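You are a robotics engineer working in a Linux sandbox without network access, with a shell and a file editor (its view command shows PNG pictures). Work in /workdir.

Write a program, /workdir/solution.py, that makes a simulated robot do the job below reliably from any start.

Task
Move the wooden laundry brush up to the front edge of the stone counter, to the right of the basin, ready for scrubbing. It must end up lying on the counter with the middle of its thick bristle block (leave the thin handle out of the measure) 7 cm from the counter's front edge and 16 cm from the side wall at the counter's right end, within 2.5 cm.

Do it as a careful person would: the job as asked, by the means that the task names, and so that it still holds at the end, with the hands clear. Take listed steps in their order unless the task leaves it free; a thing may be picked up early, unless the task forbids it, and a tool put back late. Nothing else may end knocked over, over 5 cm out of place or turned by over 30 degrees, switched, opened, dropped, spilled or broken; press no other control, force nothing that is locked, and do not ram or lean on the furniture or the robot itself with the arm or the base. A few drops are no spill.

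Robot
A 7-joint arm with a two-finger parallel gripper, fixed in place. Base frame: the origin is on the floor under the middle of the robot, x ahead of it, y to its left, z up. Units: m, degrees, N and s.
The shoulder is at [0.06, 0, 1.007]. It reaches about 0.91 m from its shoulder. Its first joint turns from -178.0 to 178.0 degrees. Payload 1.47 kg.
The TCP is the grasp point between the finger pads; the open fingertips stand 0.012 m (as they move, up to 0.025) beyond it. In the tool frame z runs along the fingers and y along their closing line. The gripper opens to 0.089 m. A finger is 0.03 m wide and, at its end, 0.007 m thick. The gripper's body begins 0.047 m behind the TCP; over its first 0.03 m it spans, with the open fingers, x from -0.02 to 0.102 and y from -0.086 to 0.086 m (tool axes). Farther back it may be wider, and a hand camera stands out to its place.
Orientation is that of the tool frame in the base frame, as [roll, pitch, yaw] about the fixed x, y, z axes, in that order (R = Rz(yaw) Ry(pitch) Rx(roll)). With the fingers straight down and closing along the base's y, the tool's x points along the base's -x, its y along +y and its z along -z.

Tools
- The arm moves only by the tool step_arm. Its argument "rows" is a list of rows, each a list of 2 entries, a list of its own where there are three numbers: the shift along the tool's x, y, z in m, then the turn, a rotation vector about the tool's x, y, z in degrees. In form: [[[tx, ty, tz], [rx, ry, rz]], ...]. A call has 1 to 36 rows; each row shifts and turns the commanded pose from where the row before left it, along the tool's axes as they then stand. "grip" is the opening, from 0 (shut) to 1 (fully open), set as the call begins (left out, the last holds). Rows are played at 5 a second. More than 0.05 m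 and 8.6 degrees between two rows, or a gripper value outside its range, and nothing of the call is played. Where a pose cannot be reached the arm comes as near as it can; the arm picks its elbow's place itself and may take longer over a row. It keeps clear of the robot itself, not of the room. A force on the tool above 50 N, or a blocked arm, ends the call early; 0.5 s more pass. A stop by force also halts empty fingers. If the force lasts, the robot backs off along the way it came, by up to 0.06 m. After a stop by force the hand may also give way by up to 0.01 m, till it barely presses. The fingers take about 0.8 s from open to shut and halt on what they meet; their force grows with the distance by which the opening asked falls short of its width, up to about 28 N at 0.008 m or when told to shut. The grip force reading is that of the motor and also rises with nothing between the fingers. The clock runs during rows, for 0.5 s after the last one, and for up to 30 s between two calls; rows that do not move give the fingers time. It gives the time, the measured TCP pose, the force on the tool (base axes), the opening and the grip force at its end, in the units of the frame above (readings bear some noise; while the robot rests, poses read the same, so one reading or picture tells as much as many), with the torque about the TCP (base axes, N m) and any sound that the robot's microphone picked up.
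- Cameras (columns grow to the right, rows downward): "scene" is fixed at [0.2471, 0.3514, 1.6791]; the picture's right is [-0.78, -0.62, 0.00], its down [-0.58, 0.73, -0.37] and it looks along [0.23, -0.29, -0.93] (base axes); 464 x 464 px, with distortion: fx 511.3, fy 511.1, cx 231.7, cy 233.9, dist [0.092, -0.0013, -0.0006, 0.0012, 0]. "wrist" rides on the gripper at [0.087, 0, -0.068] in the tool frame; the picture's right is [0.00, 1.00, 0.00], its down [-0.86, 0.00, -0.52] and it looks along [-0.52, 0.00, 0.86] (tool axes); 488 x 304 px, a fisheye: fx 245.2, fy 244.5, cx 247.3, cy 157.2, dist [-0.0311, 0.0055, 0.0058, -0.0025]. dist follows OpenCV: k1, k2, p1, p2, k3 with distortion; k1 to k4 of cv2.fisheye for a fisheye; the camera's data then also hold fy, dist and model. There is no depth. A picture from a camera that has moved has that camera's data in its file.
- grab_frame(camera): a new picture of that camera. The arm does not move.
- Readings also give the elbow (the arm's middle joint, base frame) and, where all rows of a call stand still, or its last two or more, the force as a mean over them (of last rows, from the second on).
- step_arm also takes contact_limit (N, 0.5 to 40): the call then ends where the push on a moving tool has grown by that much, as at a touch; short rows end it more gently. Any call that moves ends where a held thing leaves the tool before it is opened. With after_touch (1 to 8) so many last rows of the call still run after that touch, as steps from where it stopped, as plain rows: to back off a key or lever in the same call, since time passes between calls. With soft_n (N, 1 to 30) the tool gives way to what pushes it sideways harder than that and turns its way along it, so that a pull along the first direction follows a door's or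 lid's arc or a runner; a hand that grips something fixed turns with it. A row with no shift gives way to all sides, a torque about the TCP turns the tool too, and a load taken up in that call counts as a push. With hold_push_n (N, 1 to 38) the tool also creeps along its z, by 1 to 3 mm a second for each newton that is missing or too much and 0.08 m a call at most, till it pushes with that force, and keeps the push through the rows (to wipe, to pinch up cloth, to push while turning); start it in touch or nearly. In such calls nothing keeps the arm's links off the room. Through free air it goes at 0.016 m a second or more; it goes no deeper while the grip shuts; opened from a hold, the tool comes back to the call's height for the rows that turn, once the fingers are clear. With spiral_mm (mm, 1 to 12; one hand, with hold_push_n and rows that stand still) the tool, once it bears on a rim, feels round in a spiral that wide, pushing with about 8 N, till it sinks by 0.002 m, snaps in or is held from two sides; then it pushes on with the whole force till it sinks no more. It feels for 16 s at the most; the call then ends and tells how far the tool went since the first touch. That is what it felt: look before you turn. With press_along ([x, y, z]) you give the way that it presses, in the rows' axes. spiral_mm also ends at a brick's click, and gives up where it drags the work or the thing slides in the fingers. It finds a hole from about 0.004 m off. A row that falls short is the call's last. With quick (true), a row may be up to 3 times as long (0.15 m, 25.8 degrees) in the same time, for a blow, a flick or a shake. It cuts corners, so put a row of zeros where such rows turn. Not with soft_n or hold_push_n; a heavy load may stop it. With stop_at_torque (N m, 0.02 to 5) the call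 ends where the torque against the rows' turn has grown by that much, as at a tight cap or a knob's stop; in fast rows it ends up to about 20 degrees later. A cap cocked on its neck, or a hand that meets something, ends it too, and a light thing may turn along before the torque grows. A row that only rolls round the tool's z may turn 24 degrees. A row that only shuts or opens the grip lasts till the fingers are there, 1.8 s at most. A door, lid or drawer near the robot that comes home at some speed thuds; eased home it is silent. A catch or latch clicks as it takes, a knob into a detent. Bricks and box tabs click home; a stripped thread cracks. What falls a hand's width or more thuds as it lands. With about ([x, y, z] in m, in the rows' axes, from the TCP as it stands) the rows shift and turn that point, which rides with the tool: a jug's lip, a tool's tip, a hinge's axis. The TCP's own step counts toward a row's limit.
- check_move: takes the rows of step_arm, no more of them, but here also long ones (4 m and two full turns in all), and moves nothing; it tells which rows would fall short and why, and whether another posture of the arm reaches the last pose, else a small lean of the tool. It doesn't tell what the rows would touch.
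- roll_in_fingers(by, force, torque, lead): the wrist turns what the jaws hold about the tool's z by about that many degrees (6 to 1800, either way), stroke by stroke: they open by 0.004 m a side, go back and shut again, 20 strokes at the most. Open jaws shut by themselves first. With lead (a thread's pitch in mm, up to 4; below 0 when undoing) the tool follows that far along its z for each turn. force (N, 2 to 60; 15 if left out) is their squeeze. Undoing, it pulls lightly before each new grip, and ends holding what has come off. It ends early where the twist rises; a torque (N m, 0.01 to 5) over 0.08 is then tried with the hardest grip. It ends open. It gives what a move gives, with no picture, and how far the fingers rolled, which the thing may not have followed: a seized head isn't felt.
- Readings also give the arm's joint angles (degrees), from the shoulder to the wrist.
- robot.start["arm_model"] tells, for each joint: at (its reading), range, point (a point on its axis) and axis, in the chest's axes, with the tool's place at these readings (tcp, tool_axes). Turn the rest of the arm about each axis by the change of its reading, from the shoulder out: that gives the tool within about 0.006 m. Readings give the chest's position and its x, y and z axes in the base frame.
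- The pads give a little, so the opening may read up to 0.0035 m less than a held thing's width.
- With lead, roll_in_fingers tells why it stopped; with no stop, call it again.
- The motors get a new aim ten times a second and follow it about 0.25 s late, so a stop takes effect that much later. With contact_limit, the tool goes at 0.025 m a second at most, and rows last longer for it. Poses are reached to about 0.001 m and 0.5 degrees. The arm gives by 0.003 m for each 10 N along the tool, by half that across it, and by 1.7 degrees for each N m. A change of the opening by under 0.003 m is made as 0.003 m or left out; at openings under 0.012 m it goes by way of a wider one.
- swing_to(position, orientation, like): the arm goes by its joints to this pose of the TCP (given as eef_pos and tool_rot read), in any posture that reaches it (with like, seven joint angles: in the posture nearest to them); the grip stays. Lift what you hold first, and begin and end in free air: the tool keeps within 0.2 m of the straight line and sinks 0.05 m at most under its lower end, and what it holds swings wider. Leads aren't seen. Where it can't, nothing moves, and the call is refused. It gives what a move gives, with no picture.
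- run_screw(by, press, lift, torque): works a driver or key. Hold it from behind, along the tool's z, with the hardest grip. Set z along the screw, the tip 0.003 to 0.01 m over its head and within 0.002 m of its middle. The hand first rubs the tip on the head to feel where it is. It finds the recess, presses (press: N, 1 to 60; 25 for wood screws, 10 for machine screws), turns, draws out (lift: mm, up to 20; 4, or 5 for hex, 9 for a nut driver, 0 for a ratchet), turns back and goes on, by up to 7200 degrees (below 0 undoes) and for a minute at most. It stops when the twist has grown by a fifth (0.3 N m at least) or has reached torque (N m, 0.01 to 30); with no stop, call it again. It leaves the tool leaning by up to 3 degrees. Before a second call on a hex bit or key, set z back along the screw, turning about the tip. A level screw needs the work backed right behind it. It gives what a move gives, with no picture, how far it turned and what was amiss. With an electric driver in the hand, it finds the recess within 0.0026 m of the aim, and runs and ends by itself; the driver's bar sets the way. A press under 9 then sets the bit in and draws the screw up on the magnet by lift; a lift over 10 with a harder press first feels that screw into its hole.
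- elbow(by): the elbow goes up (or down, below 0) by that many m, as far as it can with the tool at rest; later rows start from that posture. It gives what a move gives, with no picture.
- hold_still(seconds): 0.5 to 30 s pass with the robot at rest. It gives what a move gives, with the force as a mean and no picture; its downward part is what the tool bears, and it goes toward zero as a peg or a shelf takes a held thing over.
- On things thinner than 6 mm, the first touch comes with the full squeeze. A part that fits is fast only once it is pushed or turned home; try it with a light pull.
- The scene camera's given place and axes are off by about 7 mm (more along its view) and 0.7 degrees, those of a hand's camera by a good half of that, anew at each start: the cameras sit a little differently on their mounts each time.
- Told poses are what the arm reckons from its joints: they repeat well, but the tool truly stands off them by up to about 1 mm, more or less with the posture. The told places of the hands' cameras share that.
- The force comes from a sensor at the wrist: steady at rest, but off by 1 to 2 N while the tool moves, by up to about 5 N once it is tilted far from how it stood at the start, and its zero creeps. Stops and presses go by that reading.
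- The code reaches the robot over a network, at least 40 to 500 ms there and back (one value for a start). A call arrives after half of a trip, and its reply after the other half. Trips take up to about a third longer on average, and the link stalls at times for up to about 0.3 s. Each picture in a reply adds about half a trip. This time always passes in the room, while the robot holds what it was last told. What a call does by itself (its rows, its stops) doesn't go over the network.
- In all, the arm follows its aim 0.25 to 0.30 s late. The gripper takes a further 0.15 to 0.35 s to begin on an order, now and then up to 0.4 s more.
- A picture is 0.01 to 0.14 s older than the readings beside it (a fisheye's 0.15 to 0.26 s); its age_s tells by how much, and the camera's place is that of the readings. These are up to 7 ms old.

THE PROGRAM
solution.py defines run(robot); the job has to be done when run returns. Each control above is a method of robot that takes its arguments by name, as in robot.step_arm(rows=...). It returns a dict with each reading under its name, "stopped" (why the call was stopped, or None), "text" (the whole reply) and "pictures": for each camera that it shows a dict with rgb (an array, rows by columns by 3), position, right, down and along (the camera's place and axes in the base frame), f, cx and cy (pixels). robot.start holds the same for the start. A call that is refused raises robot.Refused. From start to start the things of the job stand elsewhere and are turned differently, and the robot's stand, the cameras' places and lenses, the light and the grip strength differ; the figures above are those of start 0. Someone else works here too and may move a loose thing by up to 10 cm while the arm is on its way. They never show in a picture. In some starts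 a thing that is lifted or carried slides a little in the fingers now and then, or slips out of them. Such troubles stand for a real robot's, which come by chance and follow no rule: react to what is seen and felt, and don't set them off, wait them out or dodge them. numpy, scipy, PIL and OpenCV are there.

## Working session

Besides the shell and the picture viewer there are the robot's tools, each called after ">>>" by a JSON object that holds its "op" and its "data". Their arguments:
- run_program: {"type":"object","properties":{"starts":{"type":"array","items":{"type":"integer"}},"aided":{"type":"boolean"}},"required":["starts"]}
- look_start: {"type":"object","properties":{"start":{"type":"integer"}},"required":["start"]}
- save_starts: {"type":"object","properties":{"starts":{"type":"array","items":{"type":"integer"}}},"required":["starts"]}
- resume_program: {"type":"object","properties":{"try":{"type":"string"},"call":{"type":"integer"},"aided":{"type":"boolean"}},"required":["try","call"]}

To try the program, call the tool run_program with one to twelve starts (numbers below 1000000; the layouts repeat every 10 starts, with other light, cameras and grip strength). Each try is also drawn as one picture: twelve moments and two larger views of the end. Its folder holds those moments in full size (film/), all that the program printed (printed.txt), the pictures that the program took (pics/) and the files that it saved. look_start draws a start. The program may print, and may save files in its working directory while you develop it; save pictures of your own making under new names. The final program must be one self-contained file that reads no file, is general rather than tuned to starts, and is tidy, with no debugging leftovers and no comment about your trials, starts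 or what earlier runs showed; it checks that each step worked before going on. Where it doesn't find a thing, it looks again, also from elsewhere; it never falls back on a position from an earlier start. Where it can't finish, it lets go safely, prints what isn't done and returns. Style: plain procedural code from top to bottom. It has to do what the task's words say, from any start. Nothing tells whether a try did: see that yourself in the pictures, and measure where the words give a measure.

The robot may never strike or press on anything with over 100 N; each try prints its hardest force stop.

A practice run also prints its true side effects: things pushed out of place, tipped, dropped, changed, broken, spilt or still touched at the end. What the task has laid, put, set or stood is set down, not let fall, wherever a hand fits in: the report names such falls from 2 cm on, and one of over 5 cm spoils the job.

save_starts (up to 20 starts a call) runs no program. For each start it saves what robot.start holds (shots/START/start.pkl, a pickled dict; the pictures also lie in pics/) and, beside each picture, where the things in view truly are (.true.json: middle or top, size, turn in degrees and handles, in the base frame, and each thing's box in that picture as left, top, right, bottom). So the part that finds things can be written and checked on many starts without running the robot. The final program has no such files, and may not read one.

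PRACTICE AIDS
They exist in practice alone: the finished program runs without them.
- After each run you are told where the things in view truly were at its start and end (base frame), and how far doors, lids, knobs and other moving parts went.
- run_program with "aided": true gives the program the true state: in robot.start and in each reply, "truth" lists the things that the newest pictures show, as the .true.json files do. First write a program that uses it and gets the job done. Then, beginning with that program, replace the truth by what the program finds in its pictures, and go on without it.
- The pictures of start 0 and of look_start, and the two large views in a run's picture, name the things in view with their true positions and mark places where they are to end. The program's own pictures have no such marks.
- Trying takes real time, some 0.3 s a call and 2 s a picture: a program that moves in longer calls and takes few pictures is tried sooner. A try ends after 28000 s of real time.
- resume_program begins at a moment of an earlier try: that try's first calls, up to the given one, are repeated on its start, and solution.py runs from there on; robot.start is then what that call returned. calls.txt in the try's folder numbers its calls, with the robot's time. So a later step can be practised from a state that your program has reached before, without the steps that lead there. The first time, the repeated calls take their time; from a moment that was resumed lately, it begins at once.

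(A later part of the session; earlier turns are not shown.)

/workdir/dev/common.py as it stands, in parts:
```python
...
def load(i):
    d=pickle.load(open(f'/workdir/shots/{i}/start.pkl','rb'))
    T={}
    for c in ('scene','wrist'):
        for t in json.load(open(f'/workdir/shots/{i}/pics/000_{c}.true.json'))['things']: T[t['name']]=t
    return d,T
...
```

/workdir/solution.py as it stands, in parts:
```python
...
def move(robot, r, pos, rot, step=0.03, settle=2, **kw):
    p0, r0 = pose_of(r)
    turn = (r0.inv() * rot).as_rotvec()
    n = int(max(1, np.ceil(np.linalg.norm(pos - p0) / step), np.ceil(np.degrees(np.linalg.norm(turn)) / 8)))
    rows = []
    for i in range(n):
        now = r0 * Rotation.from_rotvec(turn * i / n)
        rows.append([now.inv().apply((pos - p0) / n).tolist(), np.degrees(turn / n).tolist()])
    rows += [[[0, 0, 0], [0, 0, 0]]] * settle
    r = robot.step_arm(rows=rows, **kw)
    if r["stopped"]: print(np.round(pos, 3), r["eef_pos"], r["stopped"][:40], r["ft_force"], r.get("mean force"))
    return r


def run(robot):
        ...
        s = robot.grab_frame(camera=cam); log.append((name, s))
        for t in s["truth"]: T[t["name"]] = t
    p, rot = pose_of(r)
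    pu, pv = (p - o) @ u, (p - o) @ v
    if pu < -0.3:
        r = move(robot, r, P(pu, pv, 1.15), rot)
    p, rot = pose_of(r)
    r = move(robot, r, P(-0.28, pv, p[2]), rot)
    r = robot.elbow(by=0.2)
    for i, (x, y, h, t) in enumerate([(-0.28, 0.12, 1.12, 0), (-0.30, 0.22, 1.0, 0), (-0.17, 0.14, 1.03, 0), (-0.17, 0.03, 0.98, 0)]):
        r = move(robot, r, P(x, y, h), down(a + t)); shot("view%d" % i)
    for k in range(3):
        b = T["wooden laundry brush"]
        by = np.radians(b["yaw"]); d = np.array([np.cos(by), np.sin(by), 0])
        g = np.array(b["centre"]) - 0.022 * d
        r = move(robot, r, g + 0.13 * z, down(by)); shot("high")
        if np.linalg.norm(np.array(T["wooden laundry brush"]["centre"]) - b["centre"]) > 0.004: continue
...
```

>>> {"op": "run_program", "data": {"starts": [2,6,7,9,10,18], "aided": true}}

```text
start 2: the program ran to its end; ended at 47 s after 38 calls; force stops 0; side effects: none; picture: runs/006_start2/film.png
truly, at the start (base frame, m): wooden laundry brush middle [0.678, 0.155, 0.852], turned -35.0 degrees; stone counter middle [-0.167, 1.213, 0.837], turned -45.0 degrees; detergent jug cap middle [0.204, 0.4, 1.076], turned -52.0 degrees; big detergent jug middle [0.222, 0.377, 0.952], turned -52.0 degrees; spray can cap middle [0.116, 0.552, 0.968], turned 115.0 degrees; face mist nozzle middle [0.116, 0.552, 0.964], slid to -0.0 (shut 0.0, open 0.004); basin tap lever middle [0.542, 0.569, 0.941], turned to -0.0 degrees (shut 0.0, open 28.0); spray can middle [0.116, 0.552, 0.895], turned 115.0 degrees; pink face wash bottle lid middle [0.681, 0.411, 0.955], turned to 118.0 degrees (shut 0.0, open 150.0); dosing cap middle [0.587, 0.54, 0.864], turned -45.0 degrees; pink face wash bottle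 middle [0.655, 0.413, 0.888], turned -95.0 degrees; striped scarf middle [0.447, 0.42, 0.742], its own corners [[0.424, 0.493, 0.731], [0.406, 0.475, 0.748], [0.403, 0.478, 0.701], [0.401, 0.476, 0.696]], 7% lying open; small wash bowl middle [0.443, 0.412, 0.747], turned -45.0 degrees; tooth glass middle [0.681, 0.467, 0.883], turned -45.0 degrees
truly, at the end (base frame, m): wooden laundry brush middle [0.545, 0.035, 0.852], turned -45.0 degrees; stone counter middle [-0.167, 1.213, 0.837], turned -45.0 degrees; pink face wash bottle lid middle [0.681, 0.411, 0.955], turned to 118.0 degrees (shut 0.0, open 150.0); pink face wash bottle middle [0.655, 0.413, 0.888], turned -95.0 degrees; dry shampoo can middle [0.829, 0.314, 0.96], turned 65.0 degrees; toothbrush middle [0.748, 0.387, 0.929], turned -47.0 degrees; big detergent jug middle [0.222, 0.377, 0.952], turned -52.0 degrees; tooth glass middle [0.737, 0.405, 0.883], turned -45.0 degrees; small wash bowl middle [0.443, 0.412, 0.747], turned -45.0 degrees; striped scarf middle [0.447, 0.42, 0.742], its own corners [[0.424, 0.493, 0.731], [0.406, 0.475, 0.748], [0.403, 0.478, 0.701], [0.401, 0.476, 0.696]], 7% lying open
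truly, parts that move: face mist nozzle slides from 0 (shut) to 4 (open) mm: -0 at the start, -0 to -0 on the way, -0 at the end; basin tap lever turns from 0 (shut) to 28 (open) degrees: -0 at the start, -0 to -0 on the way, -0 at the end; pink face wash bottle lid turns from 0 (shut) to 150 (open) degrees: 118 at the start, 118 to 118 on the way, 118 at the end; dry shampoo nozzle slides from 0 (shut) to 4 (open) mm: -0 at the start, -0 to -0 on the way, -0 at the end
0.0335 [-0.16, -0.17, -0.28]
0.0338 [-0.28, -0.24, 0.36]
[0.53 0.05 0.85] [0.5303, 0.0498, 0.8755] stopped in row 3: the force on the tool  [-0.6, -0.3, 0.5] None
[0.5296, 0.0502, 0.8754] [-0.8, -0.2, 0.3] [-0.62, -0.38, 0.33]
[0.53 0.05 0.85] [0.53, 0.0498, 0.8754] stopped in row 3: the force on the tool  [-0.6, -0.8, 0.4] None
[0.53, 0.05, 0.8754] [-0.5, -0.6, 0.2] [-0.5, -0.69, 0.18]
[0.53 0.05 0.85] [0.5307, 0.0503, 0.8754] stopped in row 3: the force on the tool  [-0.1, -0.2, 0.2] None
[0.5303, 0.0495, 0.8757] [-0.1, 0.6, 0.7] [-0.15, 0.23, 0.49]
[0.53 0.05 0.85] [0.5304, 0.0494, 0.8753] stopped in row 3: the force on the tool  [-0.7, -0.3, 0.4] None
[0.5298, 0.0498, 0.8756] [-0.7, 0.3, 0.9] [-0.39, 0.03, 0.45]

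start 6: the program ran to its end; ended at 37 s after 27 calls; force stops 0; side effects: none; picture: runs/006_start6/film.png
truly, at the start (base frame, m): wooden laundry brush middle [0.292, 0.571, 0.852], turned 10.0 degrees; stone counter middle [-1.025, 0.64, 0.837], turned 0.0 degrees; comb middle [0.305, 0.668, 1.199], turned 105.0 degrees; pink face wash bottle lid middle [0.204, 0.672, 0.955], turned to 118.0 degrees (shut 0.0, open 150.0); pink face wash bottle middle [0.184, 0.655, 0.888], turned -50.0 degrees; dry shampoo nozzle middle [0.377, 0.708, 1.094], slid to -0.0 (shut 0.0, open 0.004); toothbrush middle [0.269, 0.702, 0.929], turned -2.0 degrees; dry shampoo can middle [0.377, 0.708, 0.96], turned 110.0 degrees; tooth glass middle [0.248, 0.708, 0.883], turned 0.0 degrees; tooth glass middle [0.165, 0.712, 0.883], turned 0.0 degrees; big detergent jug middle [-0.159, 0.323, 0.952], turned -7.0 degrees; dosing cap middle [0.046, 0.697, 0.864], turned 0.0 degrees; basin tap lever middle [-0.069, 0.685, 0.941], turned to -0.0 degrees (shut 0.0, open 28.0); striped scarf middle [-0.03, 0.513, 0.742], its own corners [[-0.098, 0.548, 0.731], [-0.098, 0.523, 0.748], [-0.103, 0.523, 0.701], [-0.103, 0.52, 0.696]], 7% lying open; small wash bowl middle [-0.028, 0.505, 0.747], turned 0.0 degrees
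truly, at the end (base frame, m): wooden laundry brush middle [0.312, 0.31, 0.852], turned 0.0 degrees; stone counter middle [-1.025, 0.64, 0.837], turned 0.0 degrees; pink face wash bottle lid middle [0.204, 0.672, 0.955], turned to 118.0 degrees (shut 0.0, open 150.0); pink face wash bottle middle [0.184, 0.655, 0.888], turned -50.0 degrees; toothbrush middle [0.269, 0.702, 0.929], turned -2.0 degrees; dry shampoo can middle [0.377, 0.708, 0.96], turned 110.0 degrees; tooth glass middle [0.248, 0.708, 0.883], turned 0.0 degrees; comb middle [0.305, 0.668, 1.199], turned 105.0 degrees; big detergent jug middle [-0.159, 0.323, 0.952], turned -7.0 degrees; tooth glass middle [0.165, 0.712, 0.883], turned 0.0 degrees; small wash bowl middle [-0.028, 0.505, 0.747], turned 0.0 degrees; striped scarf middle [-0.03, 0.513, 0.742], its own corners [[-0.098, 0.548, 0.731], [-0.098, 0.523, 0.748], [-0.103, 0.523, 0.701], [-0.103, 0.52, 0.696]], 7% lying open
truly, parts that move: pink face wash bottle lid turns from 0 (shut) to 150 (open) degrees: 118 at the start, 118 to 118 on the way, 118 at the end; dry shampoo nozzle slides from 0 (shut) to 4 (open) mm: -0 at the start, -0 to -0 on the way, -0 at the end; basin tap lever turns from 0 (shut) to 28 (open) degrees: -0 at the start, -0 to -0 on the way, -0 at the end
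0.0335 [-0.03, -0.22, -0.51]
0.0335 [0.12, -0.34, -0.63]
[0.29 0.31 0.85] [0.291, 0.3098, 0.8604] stopped in row 8: the force on the tool  [-0.2, -0.5, 0.9] None
[0.291, 0.3099, 0.8604] [0.1, -0.2, 0.5] [0.08, -0.34, 0.48]

start 7: the program ran to its end; ended at 46 s after 27 calls; force stops 0; side effects: none; picture: runs/006_start7/film.png
truly, at the start (base frame, m): wooden laundry brush middle [0.548, 0.221, 0.852], turned -35.0 degrees; stone counter middle [-0.237, 1.213, 0.837], turned -45.0 degrees; big detergent jug middle [0.151, 0.377, 0.952], turned -52.0 degrees; pink face wash bottle middle [0.641, 0.356, 0.888], turned -95.0 degrees; detergent jug cap middle [0.133, 0.4, 1.076], turned -52.0 degrees; silicone face scrubber middle [0.603, -0.016, 1.309], turned -135.0 degrees; comb middle [0.723, 0.292, 1.199], turned 60.0 degrees; tissue middle [0.526, -0.03, 1.344], its own corners [[0.573, 0.013, 1.294], [0.478, -0.074, 1.294], [0.483, -0.073, 1.393], [0.567, 0.013, 1.394]], 7% lying open; toothbrush middle [0.735, 0.329, 0.929], turned -47.0 degrees; spare key middle [0.681, 0.062, 1.291], turned -135.0 degrees; striped scarf middle [0.376, 0.42, 0.742], its own corners [[0.353, 0.492, 0.731], [0.335, 0.475, 0.748], [0.332, 0.478, 0.701], [0.331, 0.476, 0.696]], 7% lying open; tooth glass middle [0.668, 0.41, 0.883], turned -45.0 degrees; small wash bowl middle [0.372, 0.412, 0.747], turned -45.0 degrees; dosing cap middle [0.573, 0.483, 0.864], turned -45.0 degrees; tooth glass middle [0.724, 0.348, 0.883], turned -45.0 degrees; basin tap lever middle [0.471, 0.569, 0.941], turned to -0.0 degrees (shut 0.0, open 28.0)
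truly, at the end (base frame, m): wooden laundry brush middle [0.475, 0.034, 0.852], turned -45.0 degrees; stone counter middle [-0.237, 1.213, 0.837], turned -45.0 degrees; silicone face scrubber middle [0.603, -0.016, 1.309], turned -135.0 degrees; pink face wash bottle middle [0.641, 0.356, 0.888], turned -95.0 degrees; tissue middle [0.526, -0.03, 1.344], its own corners [[0.573, 0.013, 1.294], [0.478, -0.074, 1.294], [0.483, -0.073, 1.393], [0.567, 0.013, 1.394]], 7% lying open; spare key middle [0.681, 0.062, 1.291], turned -135.0 degrees; toothbrush middle [0.735, 0.329, 0.929], turned -47.0 degrees; dry shampoo can middle [0.815, 0.257, 0.96], turned 65.0 degrees; tooth glass middle [0.724, 0.348, 0.883], turned -45.0 degrees; comb middle [0.723, 0.292, 1.199], turned 60.0 degrees; big detergent jug middle [0.151, 0.377, 0.952], turned -52.0 degrees; small wash bowl middle [0.372, 0.412, 0.747], turned -45.0 degrees; striped scarf middle [0.376, 0.42, 0.742], its own corners [[0.353, 0.492, 0.731], [0.335, 0.475, 0.748], [0.332, 0.478, 0.701], [0.331, 0.476, 0.696]], 7% lying open
truly, parts that move: basin tap lever turns from 0 (shut) to 28 (open) degrees: -0 at the start, -0 to -0 on the way, -0 at the end; pink face wash bottle lid turns from 0 (shut) to 150 (open) degrees: 118 at the start, 118 to 118 on the way, 118 at the end; dry shampoo nozzle slides from 0 (shut) to 4 (open) mm: -0 at the start, -0 to -0 on the way, -0 at the end
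0.0335 [-0.71, 0.48, -0.37]
0.0335 [-0.6, 0.03, -0.6]
[0.46 0.05 0.85] [0.4592, 0.0501, 0.8606] stopped in row 8: the force on the tool  [-1.1, 0.1, 1.5] None
[0.4593, 0.0501, 0.8606] [-0.3, 0.0, 0.1] [-0.39, -0.03, 0.52]

start 9: the program crashed; ended at 28 s after 20 calls; force stops 0; side effects: none; picture: runs/006_start9/film.png
truly, at the start (base frame, m): wooden laundry brush middle [0.539, -0.241, 0.852], turned -80.0 degrees; stone counter middle [0.64, 1.025, 0.837], turned -90.0 degrees; detergent jug cap middle [0.327, 0.188, 1.076], turned -97.0 degrees; big detergent jug middle [0.323, 0.159, 0.952], turned -97.0 degrees; pink face wash bottle lid middle [0.672, -0.191, 0.955], turned to 118.0 degrees (shut 0.0, open 150.0); pink face wash bottle middle [0.655, -0.171, 0.888], turned -140.0 degrees; basin tap lever middle [0.685, 0.069, 0.941], turned to -0.0 degrees (shut 0.0, open 28.0); striped scarf middle [0.513, 0.03, 0.742], its own corners [[0.548, 0.098, 0.731], [0.523, 0.098, 0.748], [0.523, 0.103, 0.701], [0.521, 0.103, 0.696]], 7% lying open; silicone face scrubber middle [0.365, -0.438, 1.309], turned 180.0 degrees; small wash bowl middle [0.505, 0.028, 0.747], turned -90.0 degrees; dosing cap middle [0.697, -0.033, 0.864], turned -90.0 degrees; toothbrush middle [0.702, -0.256, 0.929], turned -92.0 degrees; tooth glass middle [0.712, -0.152, 0.883], turned -90.0 degrees; spare key middle [0.475, -0.438, 1.291], turned 180.0 degrees; tooth glass middle [0.708, -0.235, 0.883], turned -90.0 degrees
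truly, at the end (base frame, m): wooden laundry brush middle [0.539, -0.241, 0.852], turned -80.0 degrees; stone counter middle [0.64, 1.025, 0.837], turned -90.0 degrees; silicone face scrubber middle [0.365, -0.438, 1.309], turned 180.0 degrees; comb middle [0.668, -0.305, 1.199], turned 15.0 degrees; spare key middle [0.475, -0.438, 1.291], turned 180.0 degrees; pink face wash bottle lid middle [0.672, -0.191, 0.955], turned to 118.0 degrees (shut 0.0, open 150.0); pink face wash bottle middle [0.655, -0.171, 0.888], turned -140.0 degrees; dry shampoo nozzle middle [0.708, -0.364, 1.094], slid to -0.0 (shut 0.0, open 0.004); toothbrush middle [0.702, -0.256, 0.929], turned -92.0 degrees; big detergent jug middle [0.324, 0.158, 0.952], turned -97.0 degrees; dry shampoo can middle [0.708, -0.364, 0.96], turned 20.0 degrees; tooth glass middle [0.708, -0.235, 0.883], turned -90.0 degrees; tooth glass middle [0.712, -0.152, 0.883], turned -90.0 degrees; dosing cap middle [0.697, -0.033, 0.864], turned -90.0 degrees; basin tap lever middle [0.685, 0.069, 0.941], turned to -0.0 degrees (shut 0.0, open 28.0); striped scarf middle [0.513, 0.03, 0.742], its own corners [[0.548, 0.098, 0.731], [0.523, 0.098, 0.748], [0.523, 0.103, 0.701], [0.521, 0.103, 0.696]], 7% lying open
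truly, parts that move: pink face wash bottle lid turns from 0 (shut) to 150 (open) degrees: 118 at the start, 118 to 118 on the way, 118 at the end; basin tap lever turns from 0 (shut) to 28 (open) degrees: -0 at the start, -0 to -0 on the way, -0 at the end; dry shampoo nozzle slides from 0 (shut) to 4 (open) mm: -0 at the start, -0 to -0 on the way, -0 at the end
[ 0.36 -0.17  1.12] [0.3566, -0.17, 1.1363] stopped in row 12: the arm was blocked ( [0.1, 0.1, 0.0] None
[ 0.46 -0.15  1.  ] [0.3607, -0.168, 1.1314] stopped in row 2: the arm was blocked (u [0.0, -0.2, 0.3] None
[ 0.38 -0.28  1.03] [0.3576, -0.1772, 1.1394] stopped in row 2: the arm was blocked (u [0.0, -0.1, -0.1] None
[ 0.27 -0.28  0.98] [0.3521, -0.1843, 1.129] stopped in row 2: the arm was blocked (u [-0.2, 0.0, 0.3] None
[ 0.535 -0.219  0.982] [0.3556, -0.1841, 1.1287] stopped in row 2: the arm was blocked (u [0.1, -0.2, 0.2] None
[ 0.535 -0.219  0.912] [0.3609, -0.1874, 1.1229] stopped in row 2: the arm was blocked (u [0.4, 0.1, 0.4] None
[ 0.535 -0.219  0.86 ] [0.3672, -0.1875, 1.1151] stopped in row 3: the arm was blocked (u [0.1, 0.1, 0.2] None
[ 0.535 -0.219  0.875] [0.3766, -0.1919, 1.1094] stopped in row 4: the arm was blocked (u [0.1, 0.1, 0.4] None
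Traceback (most recent call last):
  File "solution.py", line 55, in run
    r = move(robot, r, g + 0.023 * z, down(by), step=0.01); shot("lifted"); print(r["grip_width"], r["mean force"])
                                                                                                   ~^^^^^^^^^^^^^^
KeyError: 'mean force'

start 10: the program crashed; ended at 16 s after 19 calls; force stops 0; side effects: none; picture: runs/006_start10/film.png
truly, at the start (base frame, m): wooden laundry brush middle [0.57, 0.275, 0.852], turned -35.0 degrees; stone counter middle [-0.237, 1.283, 0.837], turned -45.0 degrees; tissue middle [0.526, 0.04, 1.344], its own corners [[0.573, 0.083, 1.294], [0.478, -0.003, 1.294], [0.483, -0.002, 1.393], [0.567, 0.083, 1.394]], 7% lying open
truly, at the end (base frame, m): wooden laundry brush middle [0.57, 0.275, 0.852], turned -35.0 degrees; stone counter middle [-0.237, 1.283, 0.837], turned -45.0 degrees; tissue middle [0.526, 0.04, 1.344], its own corners [[0.573, 0.083, 1.294], [0.478, -0.003, 1.294], [0.483, -0.002, 1.393], [0.567, 0.083, 1.394]], 7% lying open; big detergent jug middle [0.151, 0.447, 0.952], turned -52.0 degrees; pink face wash bottle middle [0.583, 0.485, 0.888], turned -95.0 degrees; dry shampoo can middle [0.757, 0.386, 0.96], turned 65.0 degrees; small wash bowl middle [0.372, 0.483, 0.747], turned -45.0 degrees; striped scarf middle [0.376, 0.49, 0.742], its own corners [[0.353, 0.563, 0.731], [0.335, 0.546, 0.748], [0.332, 0.549, 0.701], [0.331, 0.547, 0.696]], 7% lying open
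truly, parts that move: sliding bathroom door slides from 0 (shut) to 658 (open) mm: 658 at the start, 658 to 658 on the way, 658 at the end; pink face wash bottle lid turns from 0 (shut) to 150 (open) degrees: 118 at the start, 118 to 118 on the way, 118 at the end
Traceback (most recent call last):
  File "solution.py", line 55, in run
    r = move(robot, r, g + 0.023 * z, down(by), step=0.01); shot("lifted"); print(r["grip_width"], r["mean force"])
                                                                                                   ~^^^^^^^^^^^^^^
KeyError: 'mean force'

start 18: the program crashed; ended at 36 s after 23 calls; force stops 0; side effects: none; picture: runs/006_start18/film.png
truly, at the start (base frame, m): wooden laundry brush middle [0.341, 0.566, 0.852], turned 10.0 degrees; stone counter middle [-1.025, 0.64, 0.837], turned 0.0 degrees; tissue middle [0.393, 0.3, 1.344], its own corners [[0.397, 0.364, 1.294], [0.391, 0.236, 1.294], [0.394, 0.24, 1.393], [0.392, 0.36, 1.394]], 7% lying open; silicone face scrubber middle [0.438, 0.365, 1.309], turned -90.0 degrees; spare key middle [0.438, 0.475, 1.291], turned -90.0 degrees; sliding bathroom door middle [0.646, 0.43, 1.034], slid to 0.658 (shut 0.0, open 0.658)
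truly, at the end (base frame, m): wooden laundry brush middle [0.335, 0.639, 0.852], turned 14.0 degrees; stone counter middle [-1.025, 0.64, 0.837], turned 0.0 degrees; dry shampoo can middle [0.321, 0.708, 0.96], turned 110.0 degrees; toothbrush middle [0.213, 0.702, 0.929], turned -2.0 degrees; tooth glass middle [0.192, 0.708, 0.883], turned 0.0 degrees; pink face wash bottle lid middle [0.148, 0.672, 0.955], turned to 118.0 degrees (shut 0.0, open 150.0); pink face wash bottle middle [0.128, 0.655, 0.888], turned -50.0 degrees; tooth glass middle [0.109, 0.712, 0.883], turned 0.0 degrees; comb middle [0.305, 0.668, 1.199], turned 105.0 degrees; dosing cap middle [-0.01, 0.697, 0.864], turned 0.0 degrees; striped scarf middle [-0.03, 0.513, 0.742], its own corners [[-0.098, 0.548, 0.731], [-0.098, 0.523, 0.748], [-0.103, 0.523, 0.701], [-0.103, 0.52, 0.696]], 7% lying open; small wash bowl middle [-0.028, 0.505, 0.747], turned 0.0 degrees; spare key middle [0.438, 0.475, 1.291], turned -90.0 degrees
truly, parts that move: sliding bathroom door slides from 0 (shut) to 658 (open) mm: 658 at the start, 658 to 658 on the way, 658 at the end; pink face wash bottle lid turns from 0 (shut) to 150 (open) degrees: 118 at the start, 118 to 118 on the way, 118 at the end; dry shampoo nozzle slides from 0 (shut) to 4 (open) mm: -0 at the start, -0 to -0 on the way, -0 at the end; basin tap lever turns from 0 (shut) to 28 (open) degrees: -0 at the start, -0 to -0 on the way, -0 at the end
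[0.314 0.634 0.982] [0.3165, 0.573, 0.9351] stopped in row 3: the arm was blocked (h [0.1, 0.0, 0.1] None
[0.314 0.634 0.912] [0.3173, 0.572, 0.9301] stopped in row 3: the arm was blocked (h [0.1, 0.1, 0.1] None
[0.314 0.634 0.86 ] [0.3178, 0.573, 0.9159] stopped in row 4: the arm was blocked (h [-0.3, 0.4, 0.5] None
[0.314 0.634 0.875] [0.3181, 0.5752, 0.9056] stopped in row 4: the arm was blocked (h [0.0, 0.0, 0.1] None
Traceback (most recent call last):
  File "solution.py", line 55, in run
    r = move(robot, r, g + 0.023 * z, down(by), step=0.01); shot("lifted"); print(r["grip_width"], r["mean force"])
                                                                                                   ~^^^^^^^^^^^^^^
KeyError: 'mean force'
```

```bash
cd /workdir; cat runs/006_start10/printed.txt | head -12; cat runs/006_start10/calls.txt | head -12; python3 -c "
import cv2,numpy as np,glob
rows=[]
for s in (9,10,18):
    f=sorted(glob.glob(f'runs/006_start{s}/film/*.png'))
    rows.append(np.hstack([cv2.resize(cv2.imread(f[i]),(400,400)) for i in (0,2,5,11)]))
cv2.imwrite('dev/a.png',np.vstack(rows))
"; ls runs/006_start9/pics; cat runs/006_start9/calls.txt
```

```text
Traceback (most recent call last):
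  File "solution.py", line 55, in run
    r = move(robot, r, g + 0.023 * z, down(by), step=0.01); shot("lifted"); print(r["grip_width"], r["mean force"])
                                                                                                   ~^^^^^^^^^^^^^^
KeyError: 'mean force'
1 0.8 s step_arm
2 1.9 s elbow
3 2.8 s step_arm
4 2.9 s grab_frame
5 3.9 s step_arm
6 4.0 s grab_frame
7 7.0 s step_arm
8 7.1 s grab_frame
9 8.9 s step_arm
10 9.1 s grab_frame
11 10.1 s step_arm
12 10.2 s grab_frame
000_scene.json
000_scene.png
000_wrist.json
000_wrist.png
006_wrist.json
006_wrist.png
009_wrist.json
009_wrist.png
011_wrist.json
011_wrist.png
013_wrist.json
013_wrist.png
016_wrist.json
016_wrist.png
018_wrist.json
018_wrist.png
021_wrist.json
021_wrist.png
024_wrist.json
024_wrist.png
1 1.5 s step_arm
2 3.6 s step_arm
3 5.3 s elbow
4 9.3 s step_arm
5 9.7 s grab_frame
6 11.0 s step_arm
7 11.3 s grab_frame
8 13.4 s step_arm
9 13.7 s grab_frame
10 15.1 s step_arm
11 15.4 s grab_frame
12 16.7 s step_arm
13 17.1 s grab_frame
14 19.2 s step_arm
15 19.5 s grab_frame
16 22.2 s step_arm
17 22.5 s grab_frame
18 24.7 s step_arm
19 27.1 s step_arm
20 27.4 s grab_frame
```

View /workdir/dev/a.png

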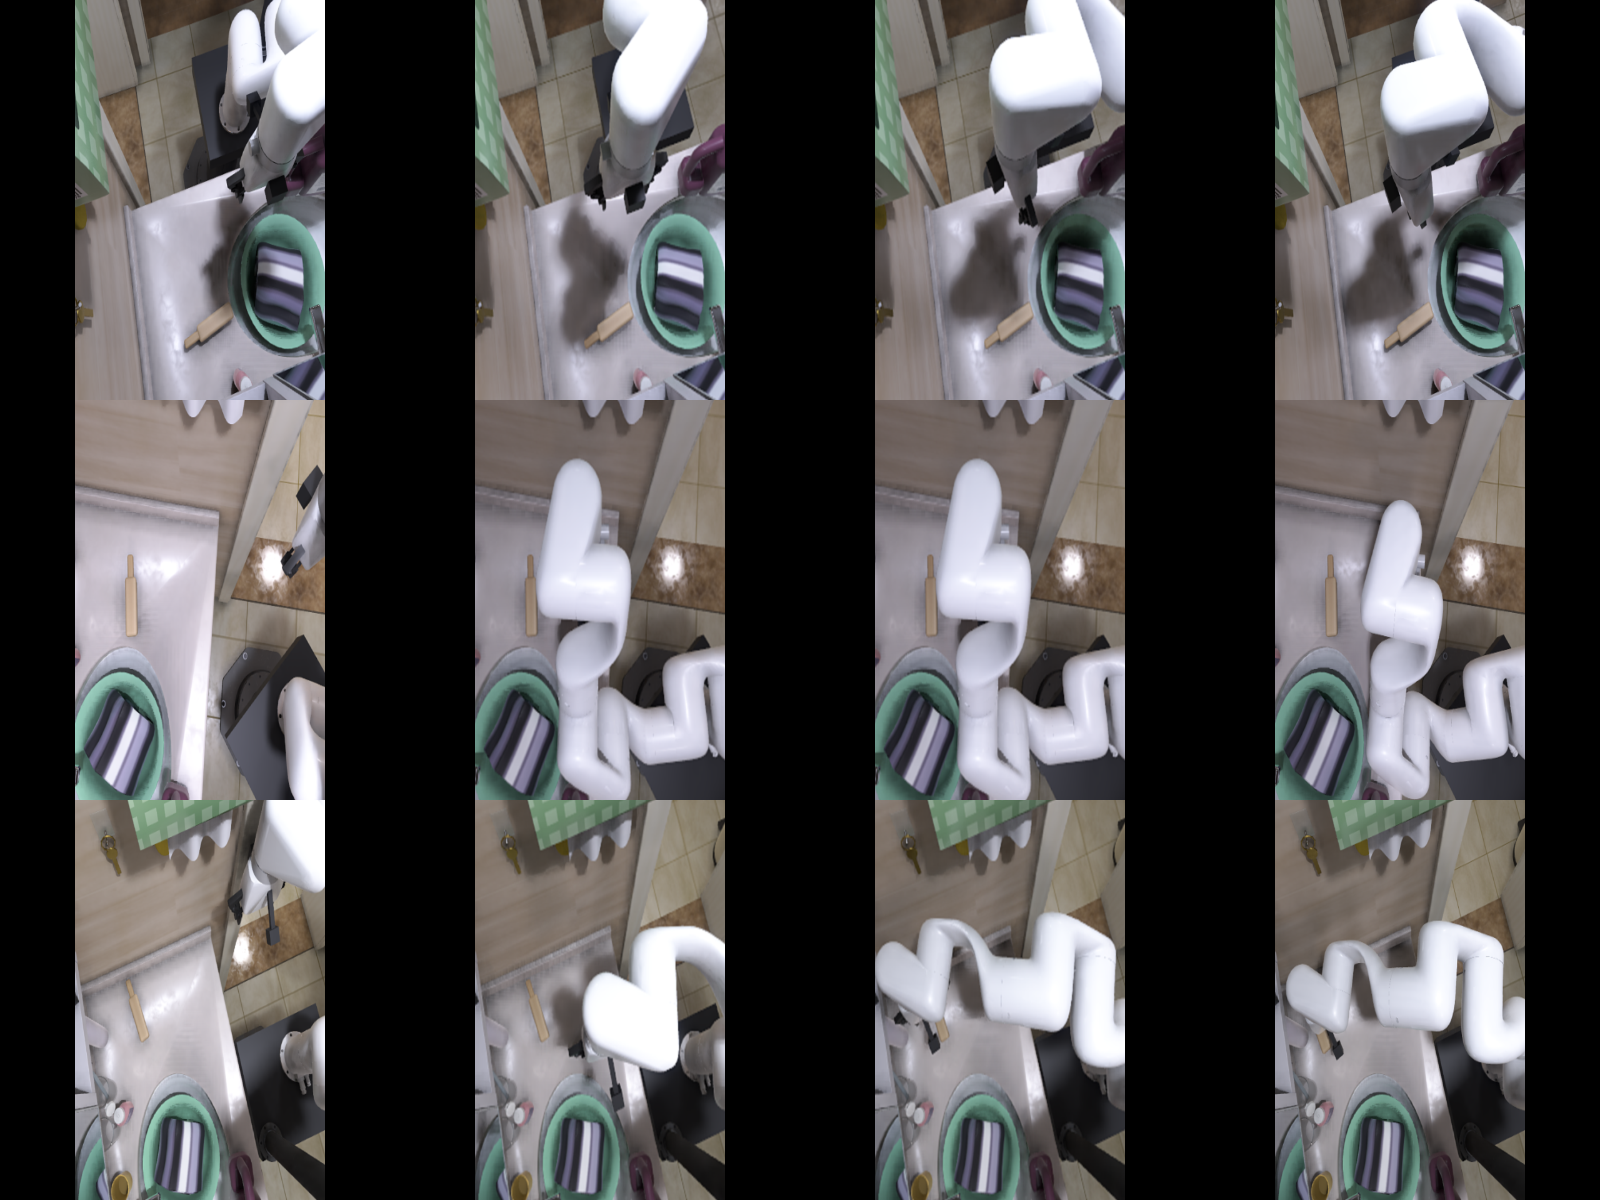

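```bash
cd /workdir; python3 -c "
import sys;sys.path.insert(0,'dev')
from common import *
for i in range(60):
    d,T=load(i); print(i,T['stone counter']['yaw'],d['eef_pos'],d['joint angles'],d['elbow'])
" | awk '{print}' | cut -c1-130
python3 - <<'E'
s=open('/workdir/solution.py').read()
s=s.replace('''if r["stopped"]: print(np.round(pos, 3), r["eef_pos"], r["stopped"][:40], r["ft_force"], r.get("mean force"))''','''print(np.round(pos, 3), r["eef_pos"], r["joint angles"], r["elbow"], r["stopped"], [l for l in r["text"].split("\\n") if "reach" in l])
    if r["stopped"] and "blocked" in r["stopped"]: raise SystemExit''')
s=s.replace("r = robot.elbow(by=0.2)","r = robot.elbow(by=0.2); print(r['joint angles'], r['elbow'], r['stopped'])")
open('/workdir/solution.py','w').write(s)
E
```

```text
0 -45.0 [0.3902, 0.0295, 1.0502] [73.5, -49.3, -45.7, 127.8, -32.9, 91.1, -141.1] [0.0399, -0.2012, 1.226]
1 -45.0 [0.3871, 0.2533, 1.0715] [41.3, -12.7, -3.2, 113.1, -0.7, 79.5, -141.6] [0.0519, -0.0109, 1.304]
2 -45.0 [0.3288, 0.4209, 1.14] [57.2, 6.5, 0.2, 80.6, 0.0, 92.9, -122.6] [0.1058, 0.0719, 1.2918]
3 -45.0 [0.4381, 0.0872, 1.0836] [87.3, -37.3, -53.2, 113.9, -29.0, 90.6, -139.7] [0.0952, -0.154, 1.259]
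4 -45.0 [0.4165, 0.1107, 1.0657] [78.2, -33.1, -46.0, 120.0, -23.3, 85.0, -140.5] [0.0708, -0.135, 1.272]
5 -45.0 [0.3459, 0.3735, 1.0784] [50.7, -1.7, 1.8, 100.5, 0.0, 81.1, -127.5] [0.0862, 0.0352, 1.3009]
6 0.0 [0.1922, 0.4126, 1.116] [71.6, -8.1, 0.5, 101.3, 0.0, 86.7, -107.8] [0.0632, 0.01, 1.304]
7 -45.0 [0.4026, 0.1795, 1.0536] [72.2, -23.4, -36.8, 120.5, -14.0, 78.9, -139.5] [0.0659, -0.0829, 1.2929]
8 0.0 [0.2763, 0.1623, 1.1038] [51.9, -40.4, -9.5, 128.4, -6.0, 91.7, -135.4] [-0.0259, -0.124, 1.264]
9 -90.0 [0.3692, -0.0773, 1.1051] [-101.1, -61.7, 43.5, 118.1, 40.1, 109.9, 119.2] [0.142, 0.2288, 1.1788]
10 -45.0 [0.3126, -0.0722, 1.1353] [-53.5, -44.0, 20.9, 122.3, 14.5, 99.5, 144.3] [-0.0251, 0.1461, 1.2521]
11 -45.0 [0.3124, -0.0703, 1.1399] [-76.4, -51.7, 30.1, 120.1, 24.1, 106.1, 130.4] [0.0378, 0.2021, 1.224]
12 -45.0 [0.4133, -0.238, 1.0599] [-36.3, -10.3, 2.2, 112.7, 0.3, 77.6, 145.6] [0.06, 0.0021, 1.3051]
13 -45.0 [0.4632, -0.0474, 1.0522] [78.9, -44.6, -60.6, 115.0, -37.8, 90.7, -153.2] [0.0691, -0.1929, 1.2338]
14 -45.0 [0.3884, -0.0509, 1.1072] [65.6, -49.1, -44.0, 117.4, -32.3, 100.5, -153.3] [0.0121, -0.1938, 1.227]
15 -45.0 [0.3457, 0.3784, 1.1392] [49.9, 1.1, 3.1, 87.3, 0.0, 91.6, -127.0] [0.0951, 0.0461, 1.299]
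16 0.0 [0.2783, 0.2757, 1.0734] [51.2, -24.7, 0.4, 123.4, 0.1, 81.3, -128.5] [0.0129, -0.0578, 1.295]
17 -45.0 [0.2321, 0.3643, 1.0856] [64.3, -14.6, 0.4, 112.7, 0.1, 82.0, -115.5] [0.0499, -0.021, 1.304]
18 0.0 [0.3639, 0.1441, 1.0819] [68.8, -33.8, -31.4, 123.4, -16.9, 86.7, -137.0] [0.04, -0.127, 1.2749]
19 -90.0 [0.388, 0.05, 1.1191] [77.9, -44.7, -42.0, 115.7, -28.5, 99.5, -139.7] [0.0571, -0.1821, 1.243]
20 -45.0 [0.206, 0.4626, 1.1124] [71.7, 2.2, 0.8, 90.5, 0.0, 87.4, -107.5] [0.0792, 0.0609, 1.2981]
21 -45.0 [0.2111, 0.3514, 1.1325] [65.9, -17.2, 0.6, 107.2, 0.2, 89.9, -113.4] [0.0449, -0.0331, 1.3023]
22 -45.0 [0.415, 0.0874, 1.0468] [85.9, -43.7, -51.4, 123.3, -32.7, 87.8, -134.9] [0.0879, -0.181, 1.242]
23 -45.0 [0.3846, -0.0747, 1.1232] [-93.4, -51.7, 44.4, 113.6, 34.7, 105.3, 128.2] [0.109, 0.2039, 1.2178]
24 -45.0 [0.4576, 0.077, 1.1111] [87.9, -32.3, -55.9, 106.1, -26.4, 93.0, -144.9] [0.0991, -0.133, 1.27]
25 -45.0 [0.3385, -0.1737, 1.0486] [-57.9, -31.8, 19.9, 130.8, 10.5, 79.7, 137.3] [0.0149, 0.105, 1.2819]
26 0.0 [0.0214, 0.4154, 1.1262] [94.7, -10.8, 0.6, 102.3, 0.1, 88.5, -84.8] [0.0601, -0.0032, 1.3048]
27 -45.0 [0.3613, -0.0548, 1.1147] [-104.0, -67.5, 40.6, 117.0, 42.5, 116.9, 116.6] [0.1551, 0.24, 1.1559]
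28 0.0 [0.2922, 0.1321, 1.1371] [56.7, -40.7, -15.5, 121.8, -10.4, 97.8, -137.2] [-0.0119, -0.1351, 1.2623]
29 -90.0 [0.4254, 0.0394, 1.0974] [81.4, -42.5, -49.6, 114.4, -31.2, 95.4, -142.7] [0.0741, -0.177, 1.246]
30 -45.0 [0.3916, -0.0131, 1.0672] [81.5, -60.8, -47.7, 123.3, -41.4, 102.9, -137.8] [0.063, -0.2421, 1.1809]
31 -45.0 [0.3042, -0.1008, 1.0709] [-83.0, -57.5, 33.9, 133.2, 28.4, 98.2, 121.3] [0.0618, 0.226, 1.2012]
32 -45.0 [0.4328, 0.1273, 1.0527] [91.5, -35.7, -55.1, 118.2, -28.8, 84.8, -135.0] [0.1069, -0.1451, 1.262]
33 -45.0 [0.3515, -0.246, 1.1465] [-36.9, -16.7, -2.7, 104.4, -0.8, 92.3, 140.5] [0.031, 0.0178, 1.3032]
34 -45.0 [0.425, -0.0296, 1.0905] [-85.9, -48.3, 51.1, 115.1, 35.9, 98.2, 139.4] [0.0871, 0.1989, 1.227]
35 -45.0 [0.4588, 0.2663, 1.0855] [31.9, 0.3, 1.8, 97.2, 0.0, 82.5, -146.3] [0.1048, 0.0301, 1.3002]
36 0.0 [0.1055, 0.4011, 1.0904] [83.1, -14.3, 0.3, 111.7, 0.2, 82.7, -96.6] [0.057, -0.021, 1.304]
37 -45.0 [0.364, 0.1441, 1.0996] [69.3, -33.3, -31.0, 120.2, -16.4, 89.3, -137.2] [0.0419, -0.1249, 1.2768]
38 0.0 [0.3835, 0.0763, 1.1439] [81.4, -41.6, -40.8, 110.8, -26.3, 101.9, -137.2] [0.0688, -0.168, 1.2519]
39 -90.0 [0.447, -0.0534, 1.0617] [75.7, -46.5, -57.0, 116.1, -37.6, 92.9, -153.2] [0.0549, -0.198, 1.23]
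40 -45.0 [0.4604, 0.2663, 1.0612] [33.3, 0.2, 0.3, 101.2, 0.0, 78.6, -146.4] [0.1048, 0.0299, 1.3001]
41 -45.0 [0.2346, 0.443, 1.0692] [67.1, -0.6, 1.3, 100.8, 0.0, 79.8, -111.5] [0.0782, 0.0462, 1.3008]
42 -45.0 [0.355, -0.0842, 1.1273] [-96.2, -56.0, 40.3, 116.1, 34.7, 108.7, 121.8] [0.1169, 0.2161, 1.204]
43 -45.0 [0.2848, 0.3293, 1.0536] [54.9, -15.6, 0.6, 118.8, 0.2, 76.8, -124.5] [0.0429, -0.0231, 1.303]
44 -45.0 [0.1961, 0.3465, 1.0951] [68.1, -20.4, 0.3, 116.3, 0.1, 84.0, -111.6] [0.0401, -0.049, 1.2999]
45 -45.0 [0.2794, 0.399, 1.1092] [59.3, -4.0, 1.8, 98.0, 0.0, 85.9, -119.0] [0.075, 0.0279, 1.3031]
46 0.0 [0.2038, 0.3086, 1.0475] [64.7, -27.1, 0.3, 129.5, 0.1, 77.6, -115.1] [0.0231, -0.0781, 1.2918]
47 -45.0 [0.3951, 0.2406, 1.0574] [46.9, -13.1, -10.0, 115.6, -2.3, 77.4, -142.4] [0.0561, -0.018, 1.3042]
48 0.0 [-0.0734, 0.4809, 1.0976] [105.3, 4.4, 0.2, 90.2, 0.0, 85.3, -74.6] [0.0401, 0.0718, 1.295]
49 -90.0 [0.4178, -0.0102, 1.1352] [-88.1, -49.8, 48.3, 107.5, 36.6, 106.9, 139.9] [0.0929, 0.2021, 1.223]
50 -45.0 [0.4702, 0.252, 1.1491] [23.2, 3.3, 8.7, 83.1, -0.4, 93.8, -148.2] [0.12, 0.034, 1.297]
51 -45.0 [0.3919, 0.014, 1.1188] [73.6, -46.1, -42.6, 115.6, -29.7, 100.2, -144.7] [0.0421, -0.187, 1.2378]
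52 -45.0 [0.3659, 0.129, 1.1123] [73.9, -36.2, -34.3, 118.1, -19.5, 92.9, -135.9] [0.0499, -0.141, 1.2692]
53 -45.0 [0.3901, -0.1363, 1.081] [-93.8, -43.2, 48.0, 118.9, 30.5, 92.9, 126.8] [0.11, 0.172, 1.245]
54 -45.0 [0.3754, -0.1115, 1.1327] [-86.0, -41.3, 40.9, 112.9, 26.0, 99.7, 131.8] [0.083, 0.1662, 1.253]
55 -45.0 [0.429, 0.2441, 1.1418] [33.4, -5.2, 0.1, 94.0, 0.0, 91.2, -146.6] [0.0809, 0.0139, 1.3039]
56 0.0 [0.2623, 0.4183, 1.14] [63.0, -0.9, 1.2, 89.5, 0.0, 91.3, -115.9] [0.0811, 0.0429, 1.301]
57 -45.0 [0.3781, 0.3772, 1.0768] [48.8, 2.9, 1.1, 95.5, -0.1, 81.6, -130.1] [0.1032, 0.051, 1.297]
58 0.0 [0.021, 0.489, 1.0932] [94.3, 2.6, 0.2, 93.2, 0.0, 84.2, -85.5] [0.0549, 0.066, 1.2971]
59 -90.0 [0.2019, -0.3135, 1.1342] [-76.3, -24.5, 7.8, 112.9, 3.2, 91.4, 110.9] [0.0491, 0.0739, 1.2952]
```

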